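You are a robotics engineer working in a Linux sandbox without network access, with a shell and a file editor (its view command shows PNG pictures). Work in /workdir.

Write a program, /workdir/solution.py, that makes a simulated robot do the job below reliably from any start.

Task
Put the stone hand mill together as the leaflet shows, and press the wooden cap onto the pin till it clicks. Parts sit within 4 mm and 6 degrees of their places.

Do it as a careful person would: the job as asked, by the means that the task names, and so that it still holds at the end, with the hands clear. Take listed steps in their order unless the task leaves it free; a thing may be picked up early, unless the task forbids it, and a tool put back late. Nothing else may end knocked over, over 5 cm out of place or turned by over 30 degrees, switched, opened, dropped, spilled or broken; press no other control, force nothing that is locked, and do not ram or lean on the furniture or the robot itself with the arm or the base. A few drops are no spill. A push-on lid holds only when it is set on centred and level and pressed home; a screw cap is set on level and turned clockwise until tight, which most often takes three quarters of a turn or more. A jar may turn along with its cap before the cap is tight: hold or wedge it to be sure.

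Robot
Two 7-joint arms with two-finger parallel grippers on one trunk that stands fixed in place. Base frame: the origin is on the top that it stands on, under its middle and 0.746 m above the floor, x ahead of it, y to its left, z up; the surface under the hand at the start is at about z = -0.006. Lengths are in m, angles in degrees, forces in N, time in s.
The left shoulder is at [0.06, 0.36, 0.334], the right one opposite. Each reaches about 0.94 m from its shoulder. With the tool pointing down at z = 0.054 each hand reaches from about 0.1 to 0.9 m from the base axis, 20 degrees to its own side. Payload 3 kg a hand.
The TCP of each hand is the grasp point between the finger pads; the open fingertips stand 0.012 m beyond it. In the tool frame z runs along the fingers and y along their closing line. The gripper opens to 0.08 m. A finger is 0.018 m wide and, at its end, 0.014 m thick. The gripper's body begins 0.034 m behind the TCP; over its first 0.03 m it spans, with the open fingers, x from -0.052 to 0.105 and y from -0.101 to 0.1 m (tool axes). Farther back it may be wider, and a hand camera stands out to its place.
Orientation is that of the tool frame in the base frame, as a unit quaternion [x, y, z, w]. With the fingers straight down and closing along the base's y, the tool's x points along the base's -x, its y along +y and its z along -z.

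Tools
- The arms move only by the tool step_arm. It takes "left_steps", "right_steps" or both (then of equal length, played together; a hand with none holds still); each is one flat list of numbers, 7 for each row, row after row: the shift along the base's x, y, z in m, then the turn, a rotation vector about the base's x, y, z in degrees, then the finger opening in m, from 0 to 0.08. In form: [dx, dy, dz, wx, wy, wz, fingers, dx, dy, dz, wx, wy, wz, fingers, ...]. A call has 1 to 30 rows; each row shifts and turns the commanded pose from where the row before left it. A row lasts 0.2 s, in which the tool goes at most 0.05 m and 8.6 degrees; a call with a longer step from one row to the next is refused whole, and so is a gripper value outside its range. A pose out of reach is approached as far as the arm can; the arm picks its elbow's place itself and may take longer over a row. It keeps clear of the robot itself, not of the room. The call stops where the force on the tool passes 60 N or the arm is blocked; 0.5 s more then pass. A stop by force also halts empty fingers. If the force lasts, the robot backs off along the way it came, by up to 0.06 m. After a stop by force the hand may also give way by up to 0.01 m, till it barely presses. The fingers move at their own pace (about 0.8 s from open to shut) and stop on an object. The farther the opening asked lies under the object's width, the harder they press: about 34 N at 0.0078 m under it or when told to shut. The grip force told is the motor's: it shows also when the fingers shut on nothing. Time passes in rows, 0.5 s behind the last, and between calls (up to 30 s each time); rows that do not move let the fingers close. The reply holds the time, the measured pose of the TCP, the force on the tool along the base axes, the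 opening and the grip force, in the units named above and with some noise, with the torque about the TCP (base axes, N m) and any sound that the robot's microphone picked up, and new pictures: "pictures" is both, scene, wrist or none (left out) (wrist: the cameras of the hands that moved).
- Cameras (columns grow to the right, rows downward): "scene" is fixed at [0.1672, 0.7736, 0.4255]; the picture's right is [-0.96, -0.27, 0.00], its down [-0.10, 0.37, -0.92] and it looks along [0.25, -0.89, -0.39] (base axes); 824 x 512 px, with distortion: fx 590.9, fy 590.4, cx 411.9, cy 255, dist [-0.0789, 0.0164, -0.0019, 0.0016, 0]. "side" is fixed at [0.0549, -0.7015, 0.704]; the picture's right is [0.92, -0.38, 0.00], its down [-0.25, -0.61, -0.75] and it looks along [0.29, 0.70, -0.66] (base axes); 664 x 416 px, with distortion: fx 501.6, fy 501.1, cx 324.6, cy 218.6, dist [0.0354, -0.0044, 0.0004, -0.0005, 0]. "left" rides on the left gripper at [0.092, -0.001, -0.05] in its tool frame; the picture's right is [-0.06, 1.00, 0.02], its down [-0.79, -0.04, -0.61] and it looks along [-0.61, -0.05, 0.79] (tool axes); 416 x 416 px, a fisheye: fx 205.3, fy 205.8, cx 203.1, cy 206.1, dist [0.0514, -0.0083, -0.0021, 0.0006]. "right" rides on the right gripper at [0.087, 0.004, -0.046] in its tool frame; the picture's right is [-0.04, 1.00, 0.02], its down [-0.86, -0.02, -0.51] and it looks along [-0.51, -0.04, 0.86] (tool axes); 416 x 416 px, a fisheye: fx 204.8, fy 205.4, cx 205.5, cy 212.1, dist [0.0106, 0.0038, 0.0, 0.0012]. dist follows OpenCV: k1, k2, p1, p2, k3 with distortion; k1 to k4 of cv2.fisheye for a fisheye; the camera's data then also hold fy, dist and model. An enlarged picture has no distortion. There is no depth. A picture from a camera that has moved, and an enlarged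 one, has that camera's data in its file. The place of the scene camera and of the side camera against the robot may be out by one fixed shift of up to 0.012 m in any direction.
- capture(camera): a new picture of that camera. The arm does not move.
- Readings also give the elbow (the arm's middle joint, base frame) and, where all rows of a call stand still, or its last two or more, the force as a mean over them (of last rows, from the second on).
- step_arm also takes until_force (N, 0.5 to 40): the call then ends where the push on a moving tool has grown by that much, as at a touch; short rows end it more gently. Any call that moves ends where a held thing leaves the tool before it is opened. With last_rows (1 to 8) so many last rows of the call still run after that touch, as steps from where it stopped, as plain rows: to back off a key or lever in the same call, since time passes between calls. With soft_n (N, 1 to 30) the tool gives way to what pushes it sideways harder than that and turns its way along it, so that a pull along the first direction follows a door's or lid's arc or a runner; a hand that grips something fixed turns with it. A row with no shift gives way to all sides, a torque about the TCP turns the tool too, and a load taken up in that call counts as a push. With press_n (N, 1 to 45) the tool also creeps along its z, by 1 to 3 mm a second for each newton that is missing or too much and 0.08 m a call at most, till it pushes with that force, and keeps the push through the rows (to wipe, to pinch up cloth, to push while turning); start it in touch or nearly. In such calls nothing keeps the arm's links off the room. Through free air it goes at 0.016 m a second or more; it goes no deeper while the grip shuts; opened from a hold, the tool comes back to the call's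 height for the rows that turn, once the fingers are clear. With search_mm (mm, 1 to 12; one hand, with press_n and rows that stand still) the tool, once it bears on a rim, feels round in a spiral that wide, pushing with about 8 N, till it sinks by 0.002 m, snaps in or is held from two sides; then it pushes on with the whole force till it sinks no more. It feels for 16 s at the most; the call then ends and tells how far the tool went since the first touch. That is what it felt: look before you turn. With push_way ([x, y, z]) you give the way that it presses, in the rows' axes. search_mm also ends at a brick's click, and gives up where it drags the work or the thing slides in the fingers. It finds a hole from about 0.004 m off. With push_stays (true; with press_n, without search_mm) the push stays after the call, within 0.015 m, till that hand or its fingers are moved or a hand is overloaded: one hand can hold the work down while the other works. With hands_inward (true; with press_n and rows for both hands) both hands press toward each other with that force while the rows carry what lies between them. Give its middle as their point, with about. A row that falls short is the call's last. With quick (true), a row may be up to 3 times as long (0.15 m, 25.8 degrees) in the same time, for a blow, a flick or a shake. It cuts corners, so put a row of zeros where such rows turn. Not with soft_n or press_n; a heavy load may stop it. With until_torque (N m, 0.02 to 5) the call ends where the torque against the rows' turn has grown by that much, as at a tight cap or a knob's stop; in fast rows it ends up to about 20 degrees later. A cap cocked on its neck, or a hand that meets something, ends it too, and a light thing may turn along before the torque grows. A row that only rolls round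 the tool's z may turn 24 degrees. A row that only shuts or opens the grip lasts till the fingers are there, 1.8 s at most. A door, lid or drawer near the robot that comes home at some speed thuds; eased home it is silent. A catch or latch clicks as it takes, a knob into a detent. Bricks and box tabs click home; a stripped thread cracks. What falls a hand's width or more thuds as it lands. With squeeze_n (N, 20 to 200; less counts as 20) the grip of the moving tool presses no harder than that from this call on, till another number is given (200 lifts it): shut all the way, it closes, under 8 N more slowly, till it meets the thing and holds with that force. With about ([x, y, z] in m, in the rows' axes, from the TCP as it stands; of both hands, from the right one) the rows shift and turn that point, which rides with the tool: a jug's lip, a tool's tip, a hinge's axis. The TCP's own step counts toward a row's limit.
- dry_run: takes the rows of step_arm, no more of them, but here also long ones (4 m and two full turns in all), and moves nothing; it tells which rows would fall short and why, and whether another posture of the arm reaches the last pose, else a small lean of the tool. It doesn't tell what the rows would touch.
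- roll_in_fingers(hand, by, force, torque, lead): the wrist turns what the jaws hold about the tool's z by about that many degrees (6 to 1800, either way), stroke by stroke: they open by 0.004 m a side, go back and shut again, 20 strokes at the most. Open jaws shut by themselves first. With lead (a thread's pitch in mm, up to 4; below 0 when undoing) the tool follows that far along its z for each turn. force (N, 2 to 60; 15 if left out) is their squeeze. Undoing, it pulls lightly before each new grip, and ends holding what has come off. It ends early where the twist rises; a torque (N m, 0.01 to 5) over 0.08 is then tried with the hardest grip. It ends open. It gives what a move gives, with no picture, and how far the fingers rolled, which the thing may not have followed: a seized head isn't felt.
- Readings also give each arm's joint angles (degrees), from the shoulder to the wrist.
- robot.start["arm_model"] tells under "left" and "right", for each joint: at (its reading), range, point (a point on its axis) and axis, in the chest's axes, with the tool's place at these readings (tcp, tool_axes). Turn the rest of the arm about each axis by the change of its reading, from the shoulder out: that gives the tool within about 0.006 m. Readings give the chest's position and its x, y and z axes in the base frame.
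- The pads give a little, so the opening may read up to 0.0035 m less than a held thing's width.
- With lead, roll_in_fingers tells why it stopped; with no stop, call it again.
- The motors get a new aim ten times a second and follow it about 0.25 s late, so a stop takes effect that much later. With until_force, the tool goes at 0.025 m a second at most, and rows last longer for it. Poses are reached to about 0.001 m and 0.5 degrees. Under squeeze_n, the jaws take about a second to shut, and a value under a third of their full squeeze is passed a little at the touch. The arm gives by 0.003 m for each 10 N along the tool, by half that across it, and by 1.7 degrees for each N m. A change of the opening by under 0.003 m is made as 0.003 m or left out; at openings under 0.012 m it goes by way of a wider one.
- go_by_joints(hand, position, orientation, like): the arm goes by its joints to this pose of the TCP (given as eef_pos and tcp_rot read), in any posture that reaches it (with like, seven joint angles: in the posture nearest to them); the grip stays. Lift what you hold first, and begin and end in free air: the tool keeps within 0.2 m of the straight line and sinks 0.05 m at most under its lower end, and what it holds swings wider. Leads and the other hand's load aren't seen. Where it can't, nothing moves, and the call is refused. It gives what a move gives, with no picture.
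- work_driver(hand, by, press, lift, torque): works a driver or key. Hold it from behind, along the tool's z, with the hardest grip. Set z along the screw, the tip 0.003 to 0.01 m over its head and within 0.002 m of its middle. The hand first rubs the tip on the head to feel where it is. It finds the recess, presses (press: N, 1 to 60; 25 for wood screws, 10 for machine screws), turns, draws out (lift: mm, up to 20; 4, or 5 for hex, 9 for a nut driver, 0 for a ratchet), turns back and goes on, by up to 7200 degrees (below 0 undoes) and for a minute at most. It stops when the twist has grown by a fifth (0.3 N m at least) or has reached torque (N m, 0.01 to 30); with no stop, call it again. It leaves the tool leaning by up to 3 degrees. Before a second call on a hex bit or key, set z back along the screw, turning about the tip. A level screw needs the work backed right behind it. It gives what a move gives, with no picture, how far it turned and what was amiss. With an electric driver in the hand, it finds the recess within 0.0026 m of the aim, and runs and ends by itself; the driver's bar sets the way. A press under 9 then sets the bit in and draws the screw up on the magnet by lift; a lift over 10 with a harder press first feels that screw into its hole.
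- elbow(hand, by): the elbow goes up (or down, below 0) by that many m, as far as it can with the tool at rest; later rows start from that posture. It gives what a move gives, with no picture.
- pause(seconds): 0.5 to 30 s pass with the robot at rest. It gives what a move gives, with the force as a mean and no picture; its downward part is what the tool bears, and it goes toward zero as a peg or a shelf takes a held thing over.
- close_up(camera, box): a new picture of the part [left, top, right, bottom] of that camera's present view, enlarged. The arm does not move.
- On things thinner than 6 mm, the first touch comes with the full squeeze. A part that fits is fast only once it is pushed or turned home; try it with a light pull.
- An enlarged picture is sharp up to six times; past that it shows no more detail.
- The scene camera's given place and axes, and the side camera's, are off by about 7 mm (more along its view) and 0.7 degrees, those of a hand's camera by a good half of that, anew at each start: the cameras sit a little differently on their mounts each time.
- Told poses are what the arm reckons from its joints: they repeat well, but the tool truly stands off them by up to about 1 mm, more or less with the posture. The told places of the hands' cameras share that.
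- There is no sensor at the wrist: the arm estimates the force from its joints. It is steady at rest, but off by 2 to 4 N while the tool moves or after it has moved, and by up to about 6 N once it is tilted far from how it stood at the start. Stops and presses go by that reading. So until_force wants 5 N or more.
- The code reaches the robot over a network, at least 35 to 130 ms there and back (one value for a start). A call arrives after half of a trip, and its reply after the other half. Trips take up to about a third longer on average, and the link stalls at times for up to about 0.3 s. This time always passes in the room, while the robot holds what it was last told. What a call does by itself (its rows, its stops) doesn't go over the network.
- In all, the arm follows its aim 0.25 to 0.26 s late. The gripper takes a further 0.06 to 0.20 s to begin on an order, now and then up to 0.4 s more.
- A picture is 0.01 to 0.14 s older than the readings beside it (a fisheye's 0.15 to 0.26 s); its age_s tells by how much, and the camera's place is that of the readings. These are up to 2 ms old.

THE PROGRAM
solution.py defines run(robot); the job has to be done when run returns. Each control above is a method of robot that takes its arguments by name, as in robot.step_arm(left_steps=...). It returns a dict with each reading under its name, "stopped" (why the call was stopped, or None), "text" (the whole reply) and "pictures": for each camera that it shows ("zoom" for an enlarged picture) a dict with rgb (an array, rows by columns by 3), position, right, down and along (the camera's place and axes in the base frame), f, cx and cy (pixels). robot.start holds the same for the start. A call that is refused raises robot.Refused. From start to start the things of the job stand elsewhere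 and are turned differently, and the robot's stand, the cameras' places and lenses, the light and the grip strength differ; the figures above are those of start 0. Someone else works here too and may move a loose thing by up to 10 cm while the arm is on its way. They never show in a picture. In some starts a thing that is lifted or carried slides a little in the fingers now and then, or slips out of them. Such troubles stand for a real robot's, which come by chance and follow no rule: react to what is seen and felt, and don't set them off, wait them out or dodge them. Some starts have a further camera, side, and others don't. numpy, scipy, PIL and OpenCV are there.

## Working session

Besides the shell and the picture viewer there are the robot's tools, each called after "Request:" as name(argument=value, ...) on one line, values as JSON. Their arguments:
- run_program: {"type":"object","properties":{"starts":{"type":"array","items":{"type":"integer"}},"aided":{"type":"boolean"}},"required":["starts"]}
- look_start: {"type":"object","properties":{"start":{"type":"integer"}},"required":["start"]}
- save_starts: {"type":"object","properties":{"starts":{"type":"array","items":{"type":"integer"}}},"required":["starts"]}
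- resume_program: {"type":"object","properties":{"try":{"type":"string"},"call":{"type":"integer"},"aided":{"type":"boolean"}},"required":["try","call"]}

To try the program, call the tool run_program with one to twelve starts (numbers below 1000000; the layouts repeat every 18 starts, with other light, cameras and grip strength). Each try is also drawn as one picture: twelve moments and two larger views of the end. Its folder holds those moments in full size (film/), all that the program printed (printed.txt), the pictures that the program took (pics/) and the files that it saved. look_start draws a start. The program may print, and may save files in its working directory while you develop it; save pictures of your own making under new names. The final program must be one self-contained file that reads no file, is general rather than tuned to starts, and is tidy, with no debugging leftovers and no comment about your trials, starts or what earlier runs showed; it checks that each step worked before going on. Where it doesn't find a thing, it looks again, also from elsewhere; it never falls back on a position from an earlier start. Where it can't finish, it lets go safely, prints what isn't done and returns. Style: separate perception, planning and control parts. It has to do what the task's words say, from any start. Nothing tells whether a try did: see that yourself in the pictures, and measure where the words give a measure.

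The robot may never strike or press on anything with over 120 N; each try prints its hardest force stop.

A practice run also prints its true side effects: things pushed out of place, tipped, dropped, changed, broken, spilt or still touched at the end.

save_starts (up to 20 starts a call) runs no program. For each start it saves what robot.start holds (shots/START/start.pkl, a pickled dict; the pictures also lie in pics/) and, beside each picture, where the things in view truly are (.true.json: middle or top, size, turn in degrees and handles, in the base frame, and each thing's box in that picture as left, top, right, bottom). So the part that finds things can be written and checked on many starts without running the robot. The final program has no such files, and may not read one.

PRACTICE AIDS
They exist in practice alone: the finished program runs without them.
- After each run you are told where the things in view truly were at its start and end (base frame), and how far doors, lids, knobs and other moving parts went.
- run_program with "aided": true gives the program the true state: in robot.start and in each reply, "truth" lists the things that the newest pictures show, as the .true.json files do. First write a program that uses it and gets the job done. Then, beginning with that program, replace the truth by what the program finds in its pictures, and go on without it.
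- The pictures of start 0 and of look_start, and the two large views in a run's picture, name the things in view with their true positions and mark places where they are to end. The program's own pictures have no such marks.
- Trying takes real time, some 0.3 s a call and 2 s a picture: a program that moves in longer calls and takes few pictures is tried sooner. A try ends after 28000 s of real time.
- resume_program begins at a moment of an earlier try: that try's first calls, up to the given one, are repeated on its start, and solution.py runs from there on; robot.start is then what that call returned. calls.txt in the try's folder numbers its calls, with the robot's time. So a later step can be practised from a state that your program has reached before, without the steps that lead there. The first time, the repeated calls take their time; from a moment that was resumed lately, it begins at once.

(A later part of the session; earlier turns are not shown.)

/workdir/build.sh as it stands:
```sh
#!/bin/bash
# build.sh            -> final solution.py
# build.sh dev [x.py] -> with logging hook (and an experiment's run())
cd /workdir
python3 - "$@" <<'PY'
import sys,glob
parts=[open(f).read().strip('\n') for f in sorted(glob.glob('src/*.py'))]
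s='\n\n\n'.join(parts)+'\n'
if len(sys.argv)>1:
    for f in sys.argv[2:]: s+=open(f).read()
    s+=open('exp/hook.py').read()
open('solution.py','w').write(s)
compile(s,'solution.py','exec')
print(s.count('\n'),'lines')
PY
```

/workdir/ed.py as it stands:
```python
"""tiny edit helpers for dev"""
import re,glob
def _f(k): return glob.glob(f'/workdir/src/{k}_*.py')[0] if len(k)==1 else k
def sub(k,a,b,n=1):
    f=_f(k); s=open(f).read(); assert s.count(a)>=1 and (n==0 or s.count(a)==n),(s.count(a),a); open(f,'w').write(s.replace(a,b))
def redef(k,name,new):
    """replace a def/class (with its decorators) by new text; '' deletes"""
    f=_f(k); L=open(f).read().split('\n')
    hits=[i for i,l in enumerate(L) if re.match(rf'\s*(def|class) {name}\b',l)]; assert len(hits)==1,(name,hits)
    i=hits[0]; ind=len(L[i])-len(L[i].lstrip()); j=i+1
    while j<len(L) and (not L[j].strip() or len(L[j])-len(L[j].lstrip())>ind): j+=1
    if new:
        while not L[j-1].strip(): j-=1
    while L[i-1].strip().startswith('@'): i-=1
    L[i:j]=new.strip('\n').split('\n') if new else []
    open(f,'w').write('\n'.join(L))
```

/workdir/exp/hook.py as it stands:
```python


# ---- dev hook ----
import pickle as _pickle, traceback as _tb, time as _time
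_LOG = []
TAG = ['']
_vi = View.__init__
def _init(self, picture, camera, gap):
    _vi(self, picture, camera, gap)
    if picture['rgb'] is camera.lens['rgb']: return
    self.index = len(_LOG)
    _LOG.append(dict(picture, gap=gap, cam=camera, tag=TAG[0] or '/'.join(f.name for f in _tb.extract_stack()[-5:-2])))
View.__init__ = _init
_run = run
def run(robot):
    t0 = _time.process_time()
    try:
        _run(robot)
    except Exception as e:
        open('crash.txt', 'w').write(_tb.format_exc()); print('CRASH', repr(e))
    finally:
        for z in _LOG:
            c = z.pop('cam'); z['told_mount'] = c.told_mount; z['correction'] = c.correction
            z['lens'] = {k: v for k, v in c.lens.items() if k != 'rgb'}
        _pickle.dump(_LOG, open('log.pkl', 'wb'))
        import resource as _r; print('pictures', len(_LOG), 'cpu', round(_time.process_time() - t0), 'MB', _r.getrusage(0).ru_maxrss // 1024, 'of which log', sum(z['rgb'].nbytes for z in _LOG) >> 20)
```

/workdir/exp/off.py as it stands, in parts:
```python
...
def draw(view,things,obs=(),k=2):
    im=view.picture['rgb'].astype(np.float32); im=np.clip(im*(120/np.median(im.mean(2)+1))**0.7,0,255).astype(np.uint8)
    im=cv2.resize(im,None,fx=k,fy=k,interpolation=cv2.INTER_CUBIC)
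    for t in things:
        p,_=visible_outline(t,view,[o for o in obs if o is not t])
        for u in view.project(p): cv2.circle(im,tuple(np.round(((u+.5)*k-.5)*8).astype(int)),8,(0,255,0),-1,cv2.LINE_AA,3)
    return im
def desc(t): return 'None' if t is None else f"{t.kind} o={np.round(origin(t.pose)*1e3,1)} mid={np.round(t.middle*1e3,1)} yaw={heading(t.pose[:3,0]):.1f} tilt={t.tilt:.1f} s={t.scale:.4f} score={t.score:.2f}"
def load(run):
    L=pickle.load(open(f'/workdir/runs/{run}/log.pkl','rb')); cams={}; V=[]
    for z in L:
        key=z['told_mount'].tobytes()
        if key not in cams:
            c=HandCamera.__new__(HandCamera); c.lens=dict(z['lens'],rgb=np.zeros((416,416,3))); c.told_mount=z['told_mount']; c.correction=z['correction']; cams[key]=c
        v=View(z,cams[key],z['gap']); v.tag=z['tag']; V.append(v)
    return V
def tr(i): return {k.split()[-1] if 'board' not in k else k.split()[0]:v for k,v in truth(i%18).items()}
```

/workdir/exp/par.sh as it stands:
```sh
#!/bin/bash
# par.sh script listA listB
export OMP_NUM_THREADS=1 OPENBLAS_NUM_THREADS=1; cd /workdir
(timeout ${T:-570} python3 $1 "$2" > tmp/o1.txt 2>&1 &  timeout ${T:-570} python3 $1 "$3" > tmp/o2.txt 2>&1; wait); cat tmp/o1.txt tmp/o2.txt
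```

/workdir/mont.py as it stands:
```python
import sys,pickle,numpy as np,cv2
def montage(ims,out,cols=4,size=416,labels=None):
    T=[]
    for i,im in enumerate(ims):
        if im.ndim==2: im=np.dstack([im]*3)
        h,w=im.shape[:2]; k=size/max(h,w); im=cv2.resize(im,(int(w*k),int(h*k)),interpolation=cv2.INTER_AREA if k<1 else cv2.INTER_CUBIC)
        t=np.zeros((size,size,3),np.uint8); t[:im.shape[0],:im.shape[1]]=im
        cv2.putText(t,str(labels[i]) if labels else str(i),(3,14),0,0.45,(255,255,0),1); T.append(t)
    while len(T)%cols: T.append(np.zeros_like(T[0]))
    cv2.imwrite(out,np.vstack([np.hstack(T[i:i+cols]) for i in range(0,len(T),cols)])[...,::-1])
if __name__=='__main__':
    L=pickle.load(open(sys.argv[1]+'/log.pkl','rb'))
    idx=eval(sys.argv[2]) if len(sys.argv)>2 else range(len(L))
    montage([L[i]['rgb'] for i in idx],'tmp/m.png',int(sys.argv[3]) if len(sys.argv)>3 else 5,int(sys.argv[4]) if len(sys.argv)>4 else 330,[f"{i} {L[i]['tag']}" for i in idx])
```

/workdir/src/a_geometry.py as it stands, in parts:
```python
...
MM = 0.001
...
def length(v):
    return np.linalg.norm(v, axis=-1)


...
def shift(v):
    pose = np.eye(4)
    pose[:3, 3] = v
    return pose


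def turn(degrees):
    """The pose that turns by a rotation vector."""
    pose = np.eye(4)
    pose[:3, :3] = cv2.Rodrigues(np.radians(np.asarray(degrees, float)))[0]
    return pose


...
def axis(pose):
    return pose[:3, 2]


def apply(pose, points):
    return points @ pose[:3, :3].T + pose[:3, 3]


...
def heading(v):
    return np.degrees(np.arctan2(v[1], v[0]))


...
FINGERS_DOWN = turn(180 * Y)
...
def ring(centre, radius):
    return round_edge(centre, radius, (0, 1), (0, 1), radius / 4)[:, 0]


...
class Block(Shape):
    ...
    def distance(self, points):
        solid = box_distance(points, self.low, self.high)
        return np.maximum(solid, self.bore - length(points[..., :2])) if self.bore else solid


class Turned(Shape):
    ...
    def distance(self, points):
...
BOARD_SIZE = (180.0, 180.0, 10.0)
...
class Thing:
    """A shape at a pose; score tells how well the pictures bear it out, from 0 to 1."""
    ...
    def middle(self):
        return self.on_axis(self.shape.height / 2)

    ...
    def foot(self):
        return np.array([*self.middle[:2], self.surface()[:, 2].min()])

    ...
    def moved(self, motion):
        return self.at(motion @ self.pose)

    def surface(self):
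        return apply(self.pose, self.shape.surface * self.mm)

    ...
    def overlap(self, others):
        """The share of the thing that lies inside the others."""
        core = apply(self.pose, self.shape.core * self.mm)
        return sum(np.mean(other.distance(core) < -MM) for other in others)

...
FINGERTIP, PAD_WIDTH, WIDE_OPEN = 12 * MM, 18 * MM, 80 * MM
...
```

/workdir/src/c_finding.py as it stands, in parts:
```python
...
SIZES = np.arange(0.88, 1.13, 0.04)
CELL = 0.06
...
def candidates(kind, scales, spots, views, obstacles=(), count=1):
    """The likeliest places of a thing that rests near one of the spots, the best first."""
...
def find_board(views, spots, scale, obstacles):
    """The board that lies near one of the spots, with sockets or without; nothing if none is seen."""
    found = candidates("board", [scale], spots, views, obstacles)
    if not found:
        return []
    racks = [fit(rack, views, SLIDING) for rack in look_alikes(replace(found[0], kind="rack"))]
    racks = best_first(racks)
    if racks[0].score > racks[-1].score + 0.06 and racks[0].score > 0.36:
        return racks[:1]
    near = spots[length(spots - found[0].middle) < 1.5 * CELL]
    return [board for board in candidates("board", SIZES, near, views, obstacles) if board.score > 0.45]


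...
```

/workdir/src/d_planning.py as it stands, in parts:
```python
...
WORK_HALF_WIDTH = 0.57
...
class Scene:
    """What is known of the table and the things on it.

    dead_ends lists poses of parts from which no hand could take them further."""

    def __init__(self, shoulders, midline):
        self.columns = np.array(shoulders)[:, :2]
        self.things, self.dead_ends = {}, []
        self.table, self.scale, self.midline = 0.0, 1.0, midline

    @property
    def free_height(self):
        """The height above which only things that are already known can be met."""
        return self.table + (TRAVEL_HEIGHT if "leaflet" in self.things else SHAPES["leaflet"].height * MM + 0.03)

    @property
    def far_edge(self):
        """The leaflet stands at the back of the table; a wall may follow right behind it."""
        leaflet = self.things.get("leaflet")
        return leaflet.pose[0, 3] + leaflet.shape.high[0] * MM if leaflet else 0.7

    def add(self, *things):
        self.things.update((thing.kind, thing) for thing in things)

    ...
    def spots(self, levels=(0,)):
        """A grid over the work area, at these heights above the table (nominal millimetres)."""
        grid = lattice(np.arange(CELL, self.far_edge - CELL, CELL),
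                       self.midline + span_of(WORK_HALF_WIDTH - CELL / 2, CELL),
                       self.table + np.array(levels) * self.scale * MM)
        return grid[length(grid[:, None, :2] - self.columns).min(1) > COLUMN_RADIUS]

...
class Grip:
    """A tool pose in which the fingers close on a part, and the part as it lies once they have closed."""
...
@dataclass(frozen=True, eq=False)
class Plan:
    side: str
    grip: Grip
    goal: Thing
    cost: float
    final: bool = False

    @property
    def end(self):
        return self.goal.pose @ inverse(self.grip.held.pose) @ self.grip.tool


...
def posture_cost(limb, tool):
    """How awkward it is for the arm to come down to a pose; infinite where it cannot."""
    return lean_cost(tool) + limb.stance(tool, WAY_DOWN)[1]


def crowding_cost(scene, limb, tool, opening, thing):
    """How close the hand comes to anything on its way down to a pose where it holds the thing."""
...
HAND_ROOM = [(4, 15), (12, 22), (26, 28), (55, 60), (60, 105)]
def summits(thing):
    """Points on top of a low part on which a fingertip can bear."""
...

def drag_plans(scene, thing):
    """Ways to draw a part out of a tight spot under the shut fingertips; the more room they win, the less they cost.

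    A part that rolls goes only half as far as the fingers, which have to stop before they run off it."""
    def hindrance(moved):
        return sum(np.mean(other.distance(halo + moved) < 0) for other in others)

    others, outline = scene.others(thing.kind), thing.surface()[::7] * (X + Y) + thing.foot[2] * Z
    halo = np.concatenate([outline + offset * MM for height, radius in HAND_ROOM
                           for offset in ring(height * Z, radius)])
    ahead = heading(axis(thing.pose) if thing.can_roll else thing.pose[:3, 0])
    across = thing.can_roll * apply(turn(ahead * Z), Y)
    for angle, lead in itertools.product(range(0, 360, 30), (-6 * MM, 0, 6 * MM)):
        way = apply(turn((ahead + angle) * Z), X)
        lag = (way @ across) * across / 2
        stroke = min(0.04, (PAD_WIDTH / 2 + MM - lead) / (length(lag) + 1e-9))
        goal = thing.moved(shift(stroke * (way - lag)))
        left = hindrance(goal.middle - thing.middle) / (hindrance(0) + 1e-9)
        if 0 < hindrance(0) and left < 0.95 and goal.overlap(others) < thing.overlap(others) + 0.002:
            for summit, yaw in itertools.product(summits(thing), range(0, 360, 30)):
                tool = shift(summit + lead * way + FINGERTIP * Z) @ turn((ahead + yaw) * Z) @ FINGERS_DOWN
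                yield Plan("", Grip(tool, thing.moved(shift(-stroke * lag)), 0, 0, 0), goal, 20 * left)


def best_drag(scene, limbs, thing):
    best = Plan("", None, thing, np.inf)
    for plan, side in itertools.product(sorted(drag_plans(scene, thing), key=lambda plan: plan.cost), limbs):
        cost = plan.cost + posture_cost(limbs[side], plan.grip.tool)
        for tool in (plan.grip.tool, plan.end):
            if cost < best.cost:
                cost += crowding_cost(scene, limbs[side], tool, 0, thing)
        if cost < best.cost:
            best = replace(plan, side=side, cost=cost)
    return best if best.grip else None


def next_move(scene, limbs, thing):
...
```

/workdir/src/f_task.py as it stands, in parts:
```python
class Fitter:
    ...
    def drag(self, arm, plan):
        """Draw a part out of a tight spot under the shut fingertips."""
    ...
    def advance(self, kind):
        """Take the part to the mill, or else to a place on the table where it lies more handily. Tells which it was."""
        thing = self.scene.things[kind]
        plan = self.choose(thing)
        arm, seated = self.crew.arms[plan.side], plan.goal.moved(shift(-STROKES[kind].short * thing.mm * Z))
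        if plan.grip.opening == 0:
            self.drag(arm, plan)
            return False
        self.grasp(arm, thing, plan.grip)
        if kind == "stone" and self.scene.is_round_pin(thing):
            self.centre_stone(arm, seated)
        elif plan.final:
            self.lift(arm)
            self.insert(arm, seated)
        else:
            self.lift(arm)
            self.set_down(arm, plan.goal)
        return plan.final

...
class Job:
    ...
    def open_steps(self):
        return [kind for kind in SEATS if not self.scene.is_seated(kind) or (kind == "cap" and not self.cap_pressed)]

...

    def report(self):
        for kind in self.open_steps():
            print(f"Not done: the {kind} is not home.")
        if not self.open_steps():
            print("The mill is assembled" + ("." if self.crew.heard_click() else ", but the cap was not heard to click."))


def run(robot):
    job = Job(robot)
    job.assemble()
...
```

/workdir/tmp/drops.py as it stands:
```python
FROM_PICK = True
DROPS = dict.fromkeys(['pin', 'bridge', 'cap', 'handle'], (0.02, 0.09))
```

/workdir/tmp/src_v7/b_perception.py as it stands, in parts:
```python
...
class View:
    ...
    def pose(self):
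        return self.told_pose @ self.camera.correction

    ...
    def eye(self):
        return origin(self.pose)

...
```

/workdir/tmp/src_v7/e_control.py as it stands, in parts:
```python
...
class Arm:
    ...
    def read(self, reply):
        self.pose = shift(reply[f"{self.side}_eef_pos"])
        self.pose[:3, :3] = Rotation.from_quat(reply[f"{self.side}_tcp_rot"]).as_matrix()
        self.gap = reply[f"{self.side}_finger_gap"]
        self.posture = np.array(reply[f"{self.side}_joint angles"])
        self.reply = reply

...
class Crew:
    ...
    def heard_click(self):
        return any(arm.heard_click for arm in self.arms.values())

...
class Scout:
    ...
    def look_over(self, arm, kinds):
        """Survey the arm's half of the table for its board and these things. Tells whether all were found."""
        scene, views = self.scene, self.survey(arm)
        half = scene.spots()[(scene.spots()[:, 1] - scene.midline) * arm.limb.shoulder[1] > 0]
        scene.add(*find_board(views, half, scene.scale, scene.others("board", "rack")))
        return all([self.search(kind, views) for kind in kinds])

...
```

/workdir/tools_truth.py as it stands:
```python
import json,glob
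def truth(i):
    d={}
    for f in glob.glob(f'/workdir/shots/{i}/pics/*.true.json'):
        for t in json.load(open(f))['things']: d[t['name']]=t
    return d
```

```bash
cd /workdir && grep  "identify\|choose\|!!\|press_n" runs/044_start101/trace.txt | cut -c1-170; grep -h -B3 "stopped on its way" runs/037_start100/trace.txt runs/038_start114/trace.txt runs/041*/trace.txt runs/040*/trace.txt | cut -c1-330
```

```text
[912s c38 p11]   identify cap([ 413.7 -241.1   18.1] y-2 t136.0 q0.36) 14.4s
[938s c47 p17]   identify cap([ 144.4 -264.7    9.7] y12 t101.3 q0.25) 9.9s
[959s c57 p23]   identify cap([227.8  61.1  37.8] y-78 t38.8 q0.34) 11.8s
[982s c67 p29]   identify cap([298.4  -5.4  97. ] y37 t81.8 q0.28) 14.0s
[1037s c95 p38]   identify cap([ 349.2 -346.2   16.8] y-110 t88.6 q0.90) 6.8s
[1057s c106 p41]   choose Plan(left cost 20.7 grip 12.8 lean 22>22 stage -> cap([340.  235.2  16.3] y-33 t90.0 q0.90)) 26.2s
[1146s c148 p48]   identify cap([340.4 235.3  15.8] y-30 t88.4 q0.91) 5.6s
[1146s c148 p48]   choose Plan(right cost 14.9 grip 1.1 lean 33>55 final -> cap([294.9   9.9  98. ] y-12 t0.0 q0.91)) 2.9s
[1238s c202 p59]     r {'press_n': 18} ask [0. 0. 0.] err [0.7 1.2 0.2] z 122.7 F [-1.3  0.5 17.9] gap 0.0  head pan, tilt: [2.9, 63.7]
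[636s c382 p93]     l J 6.0s dq 8 [ 38   5   3 102  17  83  29] ask [   2.9 -347.4 -183. ] err [0.6 1.4 0. ] z 400.9 F [-1.   0.1  1.1] gap 38.2  
[638s c383 p93]     l J 2.0s dq 2 [75 38 -4 94 35 68 48] ask [-265.8 -222.3 -264.8] err [-0.   1.  -0.3] z 135.8 F [-1.3  3.  -1.1] gap 38.2  
[641s c384 p93]     l  ask [  0.   -0.4 -84.6] err [0.7 0.3 7.5] z 58.8 F [-0.8  2.2  0.4] gap 38.2  
[641s c384 p93] !! the left arm was stopped on its way
--
[799s c462 p113]     l J 110.7s dq 9 [ 29   4   6 106  27  82  24] ask [  16.2 -382.  -188.5] err [-0.5 -0.2  0.6] z 395.9 F [-1.3  1.9 -1. ] gap 36.0  
[802s c463 p113]     l J 2.8s dq 3 [ 75  35  -5 102  52  65  48] ask [-303.6 -237.4 -263.2] err [-0.8  0.4 -0.3] z 132.1 F [-1.4  0.9 -0.6] gap 36.0  
[804s c464 p113]     l  ask [  0.3  -0.1 -91.9] err [-0.4 -0.3 11.2] z 51.6 F [-0.6  1.1 -0.2] gap 36.0  
[804s c464 p113] !! the left arm was stopped on its way
--
[866s c491 p119]     l J 56.6s dq 7 [ 28   0  14 111  72  51  13] ask [  28.3 -509.6  -95. ] err [ 0.1  0.1 -0.4] z 488.6 F [-0.3  3.6 -1.3] gap 36.0  
[869s c492 p119]     l J 2.5s dq 1 [ 73  28  13 112 142   4  28] ask [-320.5 -108.4 -356.5] err [0.3 0.3 0.2] z 132.6 F [-0.8  2.2 -0.3] gap 36.0  
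[870s c493 p119]     l  ask [ -0.1  -0.1 -91.9] err [-0.1  0.3 10.1] z 50.7 F [-0.8  1.7 -2.2] gap 36.0  
[870s c493 p119] !! the left arm was stopped on its way
--
[936s c521 p125]     l J 57.8s dq 7 [ 21   1  22 113  59  52  19] ask [  17.6 -495.4 -140.2] err [ 0.1  0.4 -0.3] z 443.5 F [ 0.8  2.  -0.3] gap 36.0  
[938s c522 p125]     l J 2.3s dq 1 [ 59  29  27 116 117   6  39] ask [-309.2 -119.9 -311.3] err [-0.   0.6 -0.1] z 132.3 F [-0.6  1.9  0.8] gap 36.0  
[940s c523 p125]     l  ask [  0.   -0.2 -92.1] err [-0.   0.1 11.4] z 51.7 F [ 0.2  1.9 -2.1] gap 36.0  
[940s c523 p125] !! the left arm was stopped on its way
--
[1270s c37 p8] !! refused it found no way there; nothing moved
[1271s c37 p8]     l J 0.0s dq 37 [ 33 -22   5 133   2  84  -1] ask [ -22.8 -256.    -0.2] err [ 23.  256.1   0.3] z 375.3 F [ 1.  -2.  -0.7] gap 80.1  
[1273s c38 p8]     l  ask [ -22.8 -256.    -0.2] err [ 32.8 149.3  13.2] z 388.2 F [ 1.3 -0.5 -1.1] gap 80.1  
[1273s c38 p8] !! the left arm was stopped on its way
```

```bash
cd /workdir && cat > tmp/e4.py <<'E'
exec(open('ed.py').read())
redef('d','drag_plans','''
def drags(scene, thing):
    """Ways to draw a part out of a tight spot under the shut fingertips, each as a grip and a goal.

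    A part that rolls goes only half as far as the fingers, which have to stop before they run off it."""
    def hindrance(offset):
        return sum(np.mean(other.distance(room + offset) < 0) for other in others)

    others, outline = scene.others(thing.kind), thing.surface()[::7] * (X + Y) + thing.foot[2] * Z
    room = np.concatenate([outline + point * MM for height, radius in HAND_ROOM for point in ring(height * Z, radius)])
    ahead, before = heading(axis(thing.pose) if thing.can_roll else thing.pose[:3, 0]), hindrance(0 * Z)
    across = thing.can_roll * apply(turn(ahead * Z), Y)
    for angle, lead in itertools.product(range(0, 360, 30), (-6 * MM, 0, 6 * MM)):
        way = apply(turn((ahead + angle) * Z), X)
        lag = (way @ across) * across / 2
        stroke = min(0.04, (PAD_WIDTH / 2 + MM - lead) / max(length(lag), 0.01))
        goal, after = thing.moved(shift(stroke * (way - lag))), hindrance(stroke * (way - lag))
        if after < 0.95 * before and goal.overlap(others) < thing.overlap(others) + 0.002:
            for summit, yaw in itertools.product(summits(thing), range(0, 360, 30)):
                tool = shift(summit + lead * way + FINGERTIP * Z) @ turn((ahead + yaw) * Z) @ FINGERS_DOWN
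                yield Grip(tool, thing.moved(shift(-stroke * lag)), 0, 0, 20 * after / before), goal
''')
redef('d','best_drag','''
def best_drag(scene, limbs, thing):
    """The drag that wins the most room with the least awkward hand; None if there is none."""
    best, least = None, np.inf
    for (grip, goal), side in itertools.product(sorted(drags(scene, thing), key=lambda drag: drag[0].cost), limbs):
        plan = Plan(side, grip, goal, grip.cost + posture_cost(limbs[side], grip.tool))
        if plan.cost < least:
            cost = plan.cost + sum(crowding_cost(scene, limbs[side], tool, 0, thing) for tool in (grip.tool, plan.end))
            if cost < least:
                best, least = replace(plan, cost=cost), cost
    return best
''')
sub('d','''    @property
    def end(self):''','''    @property
    def is_drag(self):
        return self.grip.opening == 0

    @property
    def end(self):''')
sub('d','''class Plan:
''','''class Plan:
    """A move of a part by one hand, into its seat (final) or to another place."""
''')
sub('f','if plan.grip.opening == 0:','if plan.is_drag:')
E
python3 tmp/e4.py; cat > tmp/b115.py <<'E'
exec(open('exp/off.py').read())
for run in eval(sys.argv[1]):
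    V=load(run); T,table,s,mid=pickle.load(open(f'runs/{run}/scene.pkl','rb')) if glob.glob(f'runs/{run}/scene.pkl') else (None,)*4
    F=[Thing(*f) for v in V for f in v.picture.get('fits',[])]
    base=[f for f in F if f.kind=='base'][0]; st=[f for f in F if f.kind=='stone'][0]
    views=[v for v in V if 'survey' in v.tag and v.eye[1]>base.middle[1]][:6]
    sc=Scene([[0.06,0.36,0],[0.06,-0.36,0]],base.middle[1]); sc.table=base.pose[2,3]
    sp=sc.spots(); sp=sp[sp[:,1]>sc.midline]
    for c in candidates('board',[base.scale],sp,views,[base],6): print(run,desc(c))
    sp=sp[np.abs(sp[:,1]-sc.midline)<0.47]
    c=candidates('board',[base.scale],sp,views,[base])[0]; near=sp[length(sp-c.middle)<1.5*CELL]; print(' ->',desc(candidates('board',SIZES,near,views,[base])[0]))
    print(tr(int(run.split('start')[1]))['square'])
E
python3 tmp/b115.py "['038_start115']"
```

```text
038_start115 board o=[171.  630.4  -9.5] mid=[171.  630.4  -4.5] yaw=87.0 tilt=0.0 s=0.9883 score=0.39
038_start115 board o=[279.  324.4  -9.5] mid=[279.  324.4  -4.5] yaw=84.0 tilt=0.0 s=0.9883 score=0.38
038_start115 board o=[249.  327.4  -9.5] mid=[249.  327.4  -4.5] yaw=84.0 tilt=0.0 s=0.9883 score=0.38
038_start115 board o=[105.  636.4  -9.5] mid=[105.  636.4  -4.5] yaw=87.0 tilt=0.0 s=0.9883 score=0.37
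038_start115 board o=[252.  360.4  -9.5] mid=[252.  360.4  -4.5] yaw=3.0 tilt=0.0 s=0.9883 score=0.36
038_start115 board o=[561.  117.4  -9.5] mid=[561.  117.4  -4.5] yaw=84.0 tilt=0.0 s=0.9883 score=0.35
 -> board o=[288.  330.4  -9.5] mid=[288.  330.4  -4.1] yaw=81.0 tilt=0.0 s=1.0800 score=0.46
{'name': 'square beech board', 'centre': [0.29, 0.33, -0.005], 'size': [0.195, 0.195, 0.009], 'yaw': -99.0, 'tilt': 0, 'foot_top_z': [-0.009, 0.0], 'box': [170, -27, 329, 63]}
```

```bash
cd /workdir && cat > tmp/e5.py <<'E'
exec(open('ed.py').read())
sub('e','''        half = scene.spots()[(scene.spots()[:, 1] - scene.midline) * arm.limb.shoulder[1] > 0]
''','''        outward = (scene.spots()[:, 1] - scene.midline) * np.sign(arm.limb.shoulder[1])
        half = scene.spots()[(0 < outward) & (outward < WORK_HALF_WIDTH - BOARD_SIZE[1] / 2 * MM)]
''')
sub('c','board.score > 0.45','board.score > 0.43')
E
python3 tmp/e5.py; cat > tmp/rk.py <<'E'
exec(open('exp/off.py').read())
ims=[];lab=[]
for run in eval(sys.argv[1]):
    V=load(run); F=[Thing(*f) for v in V for f in v.picture.get('fits',[])]
    base=[f for f in F if f.kind=='base'][0]
    views=[v for v in V if 'survey' in v.tag and v.eye[1]<base.middle[1]+0.02][:6]
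    sc=Scene([[0.06,0.36,0],[0.06,-0.36,0]],base.middle[1]); sc.table=base.pose[2,3]
    sp=sc.spots(); sp=sp[sp[:,1]<sc.midline]
    rack=find_board(views,sp,base.scale,[base])[0]; T=tr(int(run.split('start')[1]))['beech']
    print(run,desc(rack),T['centre'],T['size'],T['yaw'])
    vs=[v for v in V if any(f[0]=='pin' and f[3]>0.7 for f in v.picture.get('fits',[]))][:2]
    ims+=[draw(v,[rack],[rack]) for v in vs]; lab+=[run]*2
montage(ims,'tmp/m.png',4,340,lab)
E
python3 tmp/rk.py "['037_start107','038_start108','038_start113','038_start116']"
```

```text
037_start107 rack o=[ 267.1 -495.5   -5.8] mid=[ 267.1 -495.5   -0.8] yaw=-85.8 tilt=0.0 s=1.0032 score=0.56 [0.268, -0.496, 0.007] [0.181, 0.181, 0.024] -86.0
038_start108 rack o=[ 288.3 -243.6   -6.4] mid=[ 288.3 -243.6   -1.5] yaw=-86.8 tilt=0.0 s=0.9823 score=0.54 [0.289, -0.243, 0.006] [0.177, 0.177, 0.024] -87.0Traceback (most recent call last):
  File "/workdir/tmp/rk.py", line 9, in <module>
    rack=find_board(views,sp,base.scale,[base])[0]; T=tr(int(run.split('start')[1]))['beech']
                                                      ~~~~~~~~~~~~~~~~~~~~~~~~~~~~~~^^^^^^^^^
KeyError: 'beech'
```

```bash
cd /workdir && sed -i "s/\['beech'\]/.get('beech',dict(centre=0,size=0,yaw=0))/" tmp/rk.py && python3 tmp/rk.py "['037_start107','038_start108','038_start113','038_start116','038_start118','038_start112']" | cut -c1-200
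```

```text
037_start107 rack o=[ 267.1 -495.5   -5.8] mid=[ 267.1 -495.5   -0.8] yaw=-85.8 tilt=0.0 s=1.0032 score=0.56 [0.268, -0.496, 0.007] [0.181, 0.181, 0.024] -86.0
038_start108 rack o=[ 288.3 -243.6   -6.4] mid=[ 288.3 -243.6   -1.5] yaw=-86.8 tilt=0.0 s=0.9823 score=0.54 [0.289, -0.243, 0.006] [0.177, 0.177, 0.024] -87.0
038_start113 rack o=[ 287.6 -245.9   -3.3] mid=[ 287.6 -245.9    2.1] yaw=-85.4 tilt=0.0 s=1.0688 score=0.44 0 0 0
038_start116 rack o=[ 361.6 -284.8   -8.3] mid=[ 361.6 -284.8   -2.9] yaw=-83.2 tilt=0.0 s=1.0736 score=0.45 [0.362, -0.283, 0.005] [0.193, 0.193, 0.026] -83.0
038_start118 rack o=[ 313.  -308.6   -3.6] mid=[ 313.  -308.6    1.5] yaw=-94.8 tilt=0.0 s=1.0276 score=0.49 [0.313, -0.307, 0.009] [0.185, 0.185, 0.025] -95.0
038_start112 rack o=[ 245.4 -152.4   -8.9] mid=[ 245.4 -152.4   -3.9] yaw=-107.5 tilt=0.0 s=0.9966 score=0.49 [0.245, -0.151, 0.003] [0.179, 0.179, 0.024] -108.0
```

View /workdir/tmp/m.png

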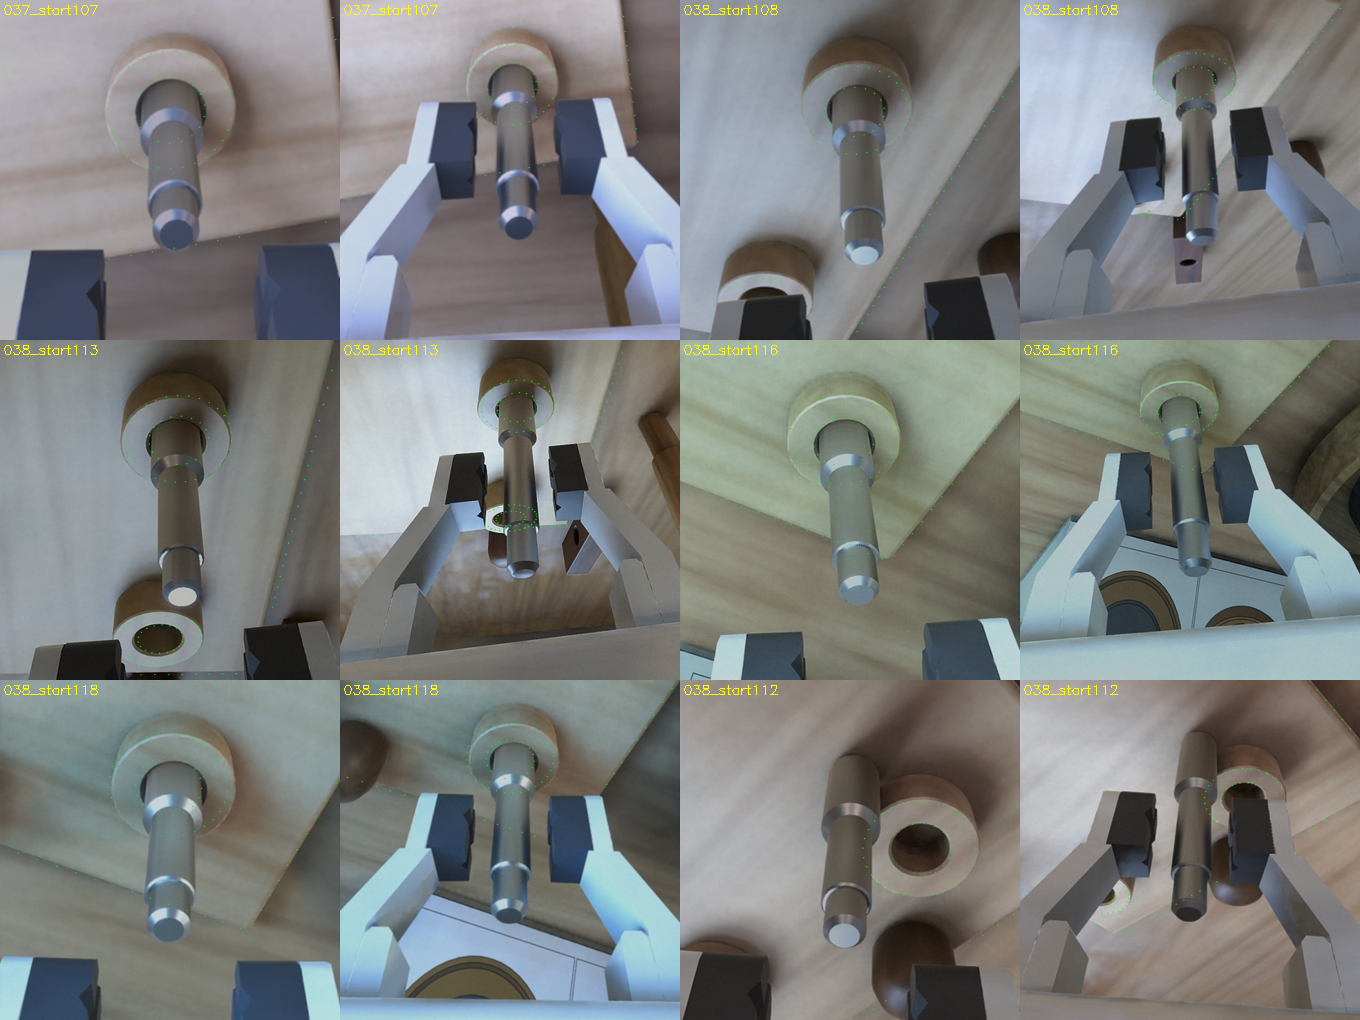

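```bash
cd /workdir && ./build.sh && awk 'length>120{print FILENAME":"FNR": "$0}' src/*.py; cat > exp/unused.py <<'E'
import ast,re,collections
s=open('solution.py').read(); t=ast.parse(s)
loads=collections.Counter(n.id for n in ast.walk(t) if isinstance(n,ast.Name) and isinstance(n.ctx,ast.Load)); loads.update(n.attr for n in ast.walk(t) if isinstance(n,ast.Attribute) and isinstance(n.ctx,ast.Load))
for n in ast.walk(t):
    name=n.name if isinstance(n,(ast.FunctionDef,ast.ClassDef)) else n.id if isinstance(n,ast.Name) and isinstance(n.ctx,ast.Store) else n.attr if isinstance(n,ast.Attribute) and isinstance(n.ctx,ast.Store) else (n.asname or n.name) if isinstance(n,ast.alias) else None
    if name and not loads[name] and name not in('_','__init__'): print('unused',name,n.lineno)
for f in ast.walk(t):
    if isinstance(f,ast.FunctionDef):
        L={n.id for n in ast.walk(f) if isinstance(n,ast.Name) and isinstance(n.ctx,ast.Load)}
        for a in [a.arg for a in f.args.args]+[n.id for n in ast.walk(f) if isinstance(n,ast.Name) and isinstance(n.ctx,ast.Store)]:
            if a not in L and a not in('_','self'): print('unused local',f.name,a)
E
python3 exp/unused.py; sed -n 1,36p src/b_perception.py
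```

```text
2210 lines
src/d_planning.py:119:         bearing, stoop = np.degrees([np.arctan2(wrist[..., 1:2], wrist[..., :1]), np.arctan2(out, wrist[..., 2:]) - rise])
src/d_planning.py:127:         """The rough postures in which the pose, raised by each height in turn, is easiest to reach, and their strain."""
src/d_planning.py:389:     The fingers bear the stone only if they reach far down its wall; beside the pin there is room for their tips alone."""
src/e_control.py:175:         if length((apply(goal, points) - apply(arm.pose, points))[:, :2]).max() < 0.045 and (goal[2, 3] > arm.pose[2, 3] - 0.01):
src/f_task.py:286:             print("The mill is assembled" + ("." if self.crew.heard_click() else ", but the cap was not heard to click."))
unused wrap 105
unused run 2206
# ======================================================================================
# Perception
# ======================================================================================

EDGE_CONTRAST = 0.02
DIRECTIONS = 12
VIEW_SLACK = 0.3 * MM


def camera_pose(picture):
    pose = shift(picture["position"])
    axes = np.column_stack([picture["right"], picture["down"], picture["along"]])
    pose[:3, :3] = Rotation.from_matrix(axes).as_matrix()
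    return pose


def lens_project(lens, points):
    """Pixels of points given in the camera's frame."""
    centre = np.array([lens["cx"], lens["cy"]])
    if lens.get("model") != "fisheye":
        return points[..., :2] / np.maximum(points[..., 2:], 1e-4) * lens["f"] + centre
    angle = np.arctan2(length(points[..., :2]), points[..., 2])[..., None]
    bent = angle * np.polyval([*lens["dist"][::-1], 1], np.minimum(angle, 1.4) ** 2)
    return unit(points[..., :2]) * bent * [lens["f"], lens["fy"]] + centre


def sample(image, pixels):
    pixels = np.clip(pixels, -1e4, 1e4).astype(np.float32)
    return cv2.remap(image, pixels[..., 0], pixels[..., 1], cv2.INTER_LINEAR)


def peak_offset(before, peak, after):
    return np.clip(0.5 * (before - after) / np.minimum(before - 2 * peak + after, -1e-9), -1, 1)


class HandCamera:
```

```bash
cd /workdir && cat > tmp/e6.py <<'E'
exec(open('ed.py').read())
redef('a','wrap','')
sub('d','''        bearing, stoop = np.degrees([np.arctan2(wrist[..., 1:2], wrist[..., :1]), np.arctan2(out, wrist[..., 2:]) - rise])
''','''        bearing = np.degrees(np.arctan2(wrist[..., 1:2], wrist[..., :1]))
        stoop = np.degrees(np.arctan2(out, wrist[..., 2:]) - rise)
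''')
sub('d','"""The rough postures in which the pose, raised by each height in turn, is easiest to reach, and their strain."""','"""The easiest rough postures for the pose, raised by each height in turn, and their strain."""')
sub('d','''    The fingers bear the stone only if they reach far down its wall; beside the pin there is room for their tips alone."""''','''    To bear the stone the fingers have to reach far down its wall; beside the pin only their tips have room."""''')
sub('e','''        if length((apply(goal, points) - apply(arm.pose, points))[:, :2]).max() < 0.045 and (goal[2, 3] > arm.pose[2, 3] - 0.01):
''','''        sideways = length((apply(goal, points) - apply(arm.pose, points))[:, :2]).max()
        if sideways < 0.045 and goal[2, 3] > arm.pose[2, 3] - 0.01:
''')
redef('f','report','''
    def report(self):
        for kind in self.open_steps():
            print(f"Not done: the {kind} is not home.")
        if self.cap_pressed and not self.crew.heard_click():
            print("Not done: the cap was not heard to click.")
        elif not self.open_steps():
            print("The mill is assembled.")
''')
E
python3 tmp/e6.py; grep -n "wrap(" exp/mock.py exp/sim.py exp/trace.py | grep -v _wrap | head; ./build.sh; python3 exp/unused.py; exp/par.sh exp/mock.py "range(9)" "[*range(9,18),24]" | cut -c1-150
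```

```text
2210 lines
unused run 2206
0 pL(12:1.0) sR(12:0.4) sR bR(25:0.8,1.0) cR(0:1.0) hL(12:1.0) | The mill is assembled. | [] 107p 296c 11s
1 pL(12:1.0) sR(12:0.4) sR bR(25:0.8,1.0) cL(12:1.0) hL(12:1.0) | The mill is assembled. | [] 107p 296c 25s
2 pL(12:1.0) sR(12:0.4) sR bL(25:0.7,1.0) cL(0:1.0) hL(12:1.0) | The mill is assembled. | ['r edge@raise_hands', 'r edge@find_base/park'] 107p 301c 10
3 pL(12:1.0) sR(12:0.5) sR bL bL(40:1.0,1.0) cR(0:1.0) hR(12:1.0) | The mill is assembled. | [] 114p 333c 19s
4 pR(12:1.0) sR(12:0.4) sR bR(25:0.7,1.0) cL(12:1.0) hL(12:1.0) | The mill is assembled. | [] 107p 296c 18s
5 pL(12:1.0) sR(0:0.4) sR bR bL bL bR(25:0.7,1.0) cL(0:1.0) hR(12:1.0) | The mill is assembled. | ['r edge@raise_hands', 'r edge@find_base'] 128p 402c
6 pL(12:1.0) sR(12:0.5) sR bR bR(25:0.8,1.0) cL(12:1.0) hR(12:1.0) | The mill is assembled. | [] 114p 326c 25s
7 pL(12:1.0) sR(12:0.4) sR bL bL bR(25:0.8,1.0) cL(0:1.0) hL(12:1.0) | The mill is assembled. | ['r edge@raise_hands', 'r edge@find_base/park'] 121p 3
8 pR(12:1.0) sR(12:0.4) sR bR(25:0.6,1.0) cR(25:1.0) hL(12:1.0) | The mill is assembled. | [] 107p 296c 18s
9 pL(12:1.0) sR(12:0.4) sR bL bL(40:0.9,1.0) cR(0:1.0) hR(12:1.0) | The mill is assembled. | [] 114p 329c 17s
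10 pR(12:1.0) sL(12:0.4) sL bR(40:0.8,1.0) cR(12:1.0) hL hL(0:1.0) | The mill is assembled. | [] 114p 331c 26s
11 pR(12:1.0) sR(12:0.4) sR bR(25:0.8,1.0) cL(12:0.9) hR(12:1.0) | The mill is assembled. | [] 107p 294c 23s
12 pR(12:1.0) sR(12:0.4) sR bR(40:0.9,1.0) cR(0:1.0) hR(0:1.0) | The mill is assembled. | [] 107p 290c 9s
13 pL(12:1.0) sR(12:0.4) sR bL(40:0.9,1.0) cL(0:1.0) hL(12:1.0) | The mill is assembled. | [] 107p 297c 15s
14 pL(12:1.0) sR(12:0.4) sR bL(25:0.9,1.0) cL(0:1.0) hR(12:1.0) | The mill is assembled. | [] 107p 302c 11s
15 pL(12:1.0) sR(12:0.4) sR bL(40:0.9,1.0) cL(0:1.0) hL(12:1.0) | The mill is assembled. | [] 107p 297c 11s
16 pR(12:1.0) sR(12:0.4) sR bL(40:0.9,1.0) cR(0:1.0) hL(12:1.0) | The mill is assembled. | [] 107p 295c 10s
17 pR(12:1.0) sL(12:0.4) sL bR bL(25:0.8,1.0) cR(12:1.0) hL(0:1.0) | The mill is assembled. | [] 114p 347c 22s
24 pL(12:1.0) sR(12:0.5) sR bR bR bL bR(40:1.0,1.0) cL(12:1.0) hR(12:1.0) | The mill is assembled. | [] 128p 394c 57s
```

```bash
cd /workdir && cp -r src tmp/src_v8 && ./build.sh && cp solution.py tmp/final_v8.py && ./build.sh dev exp/trace.py tmp/drops.py exp/dropper.py
```

```text
2210 lines
2335 lines
```

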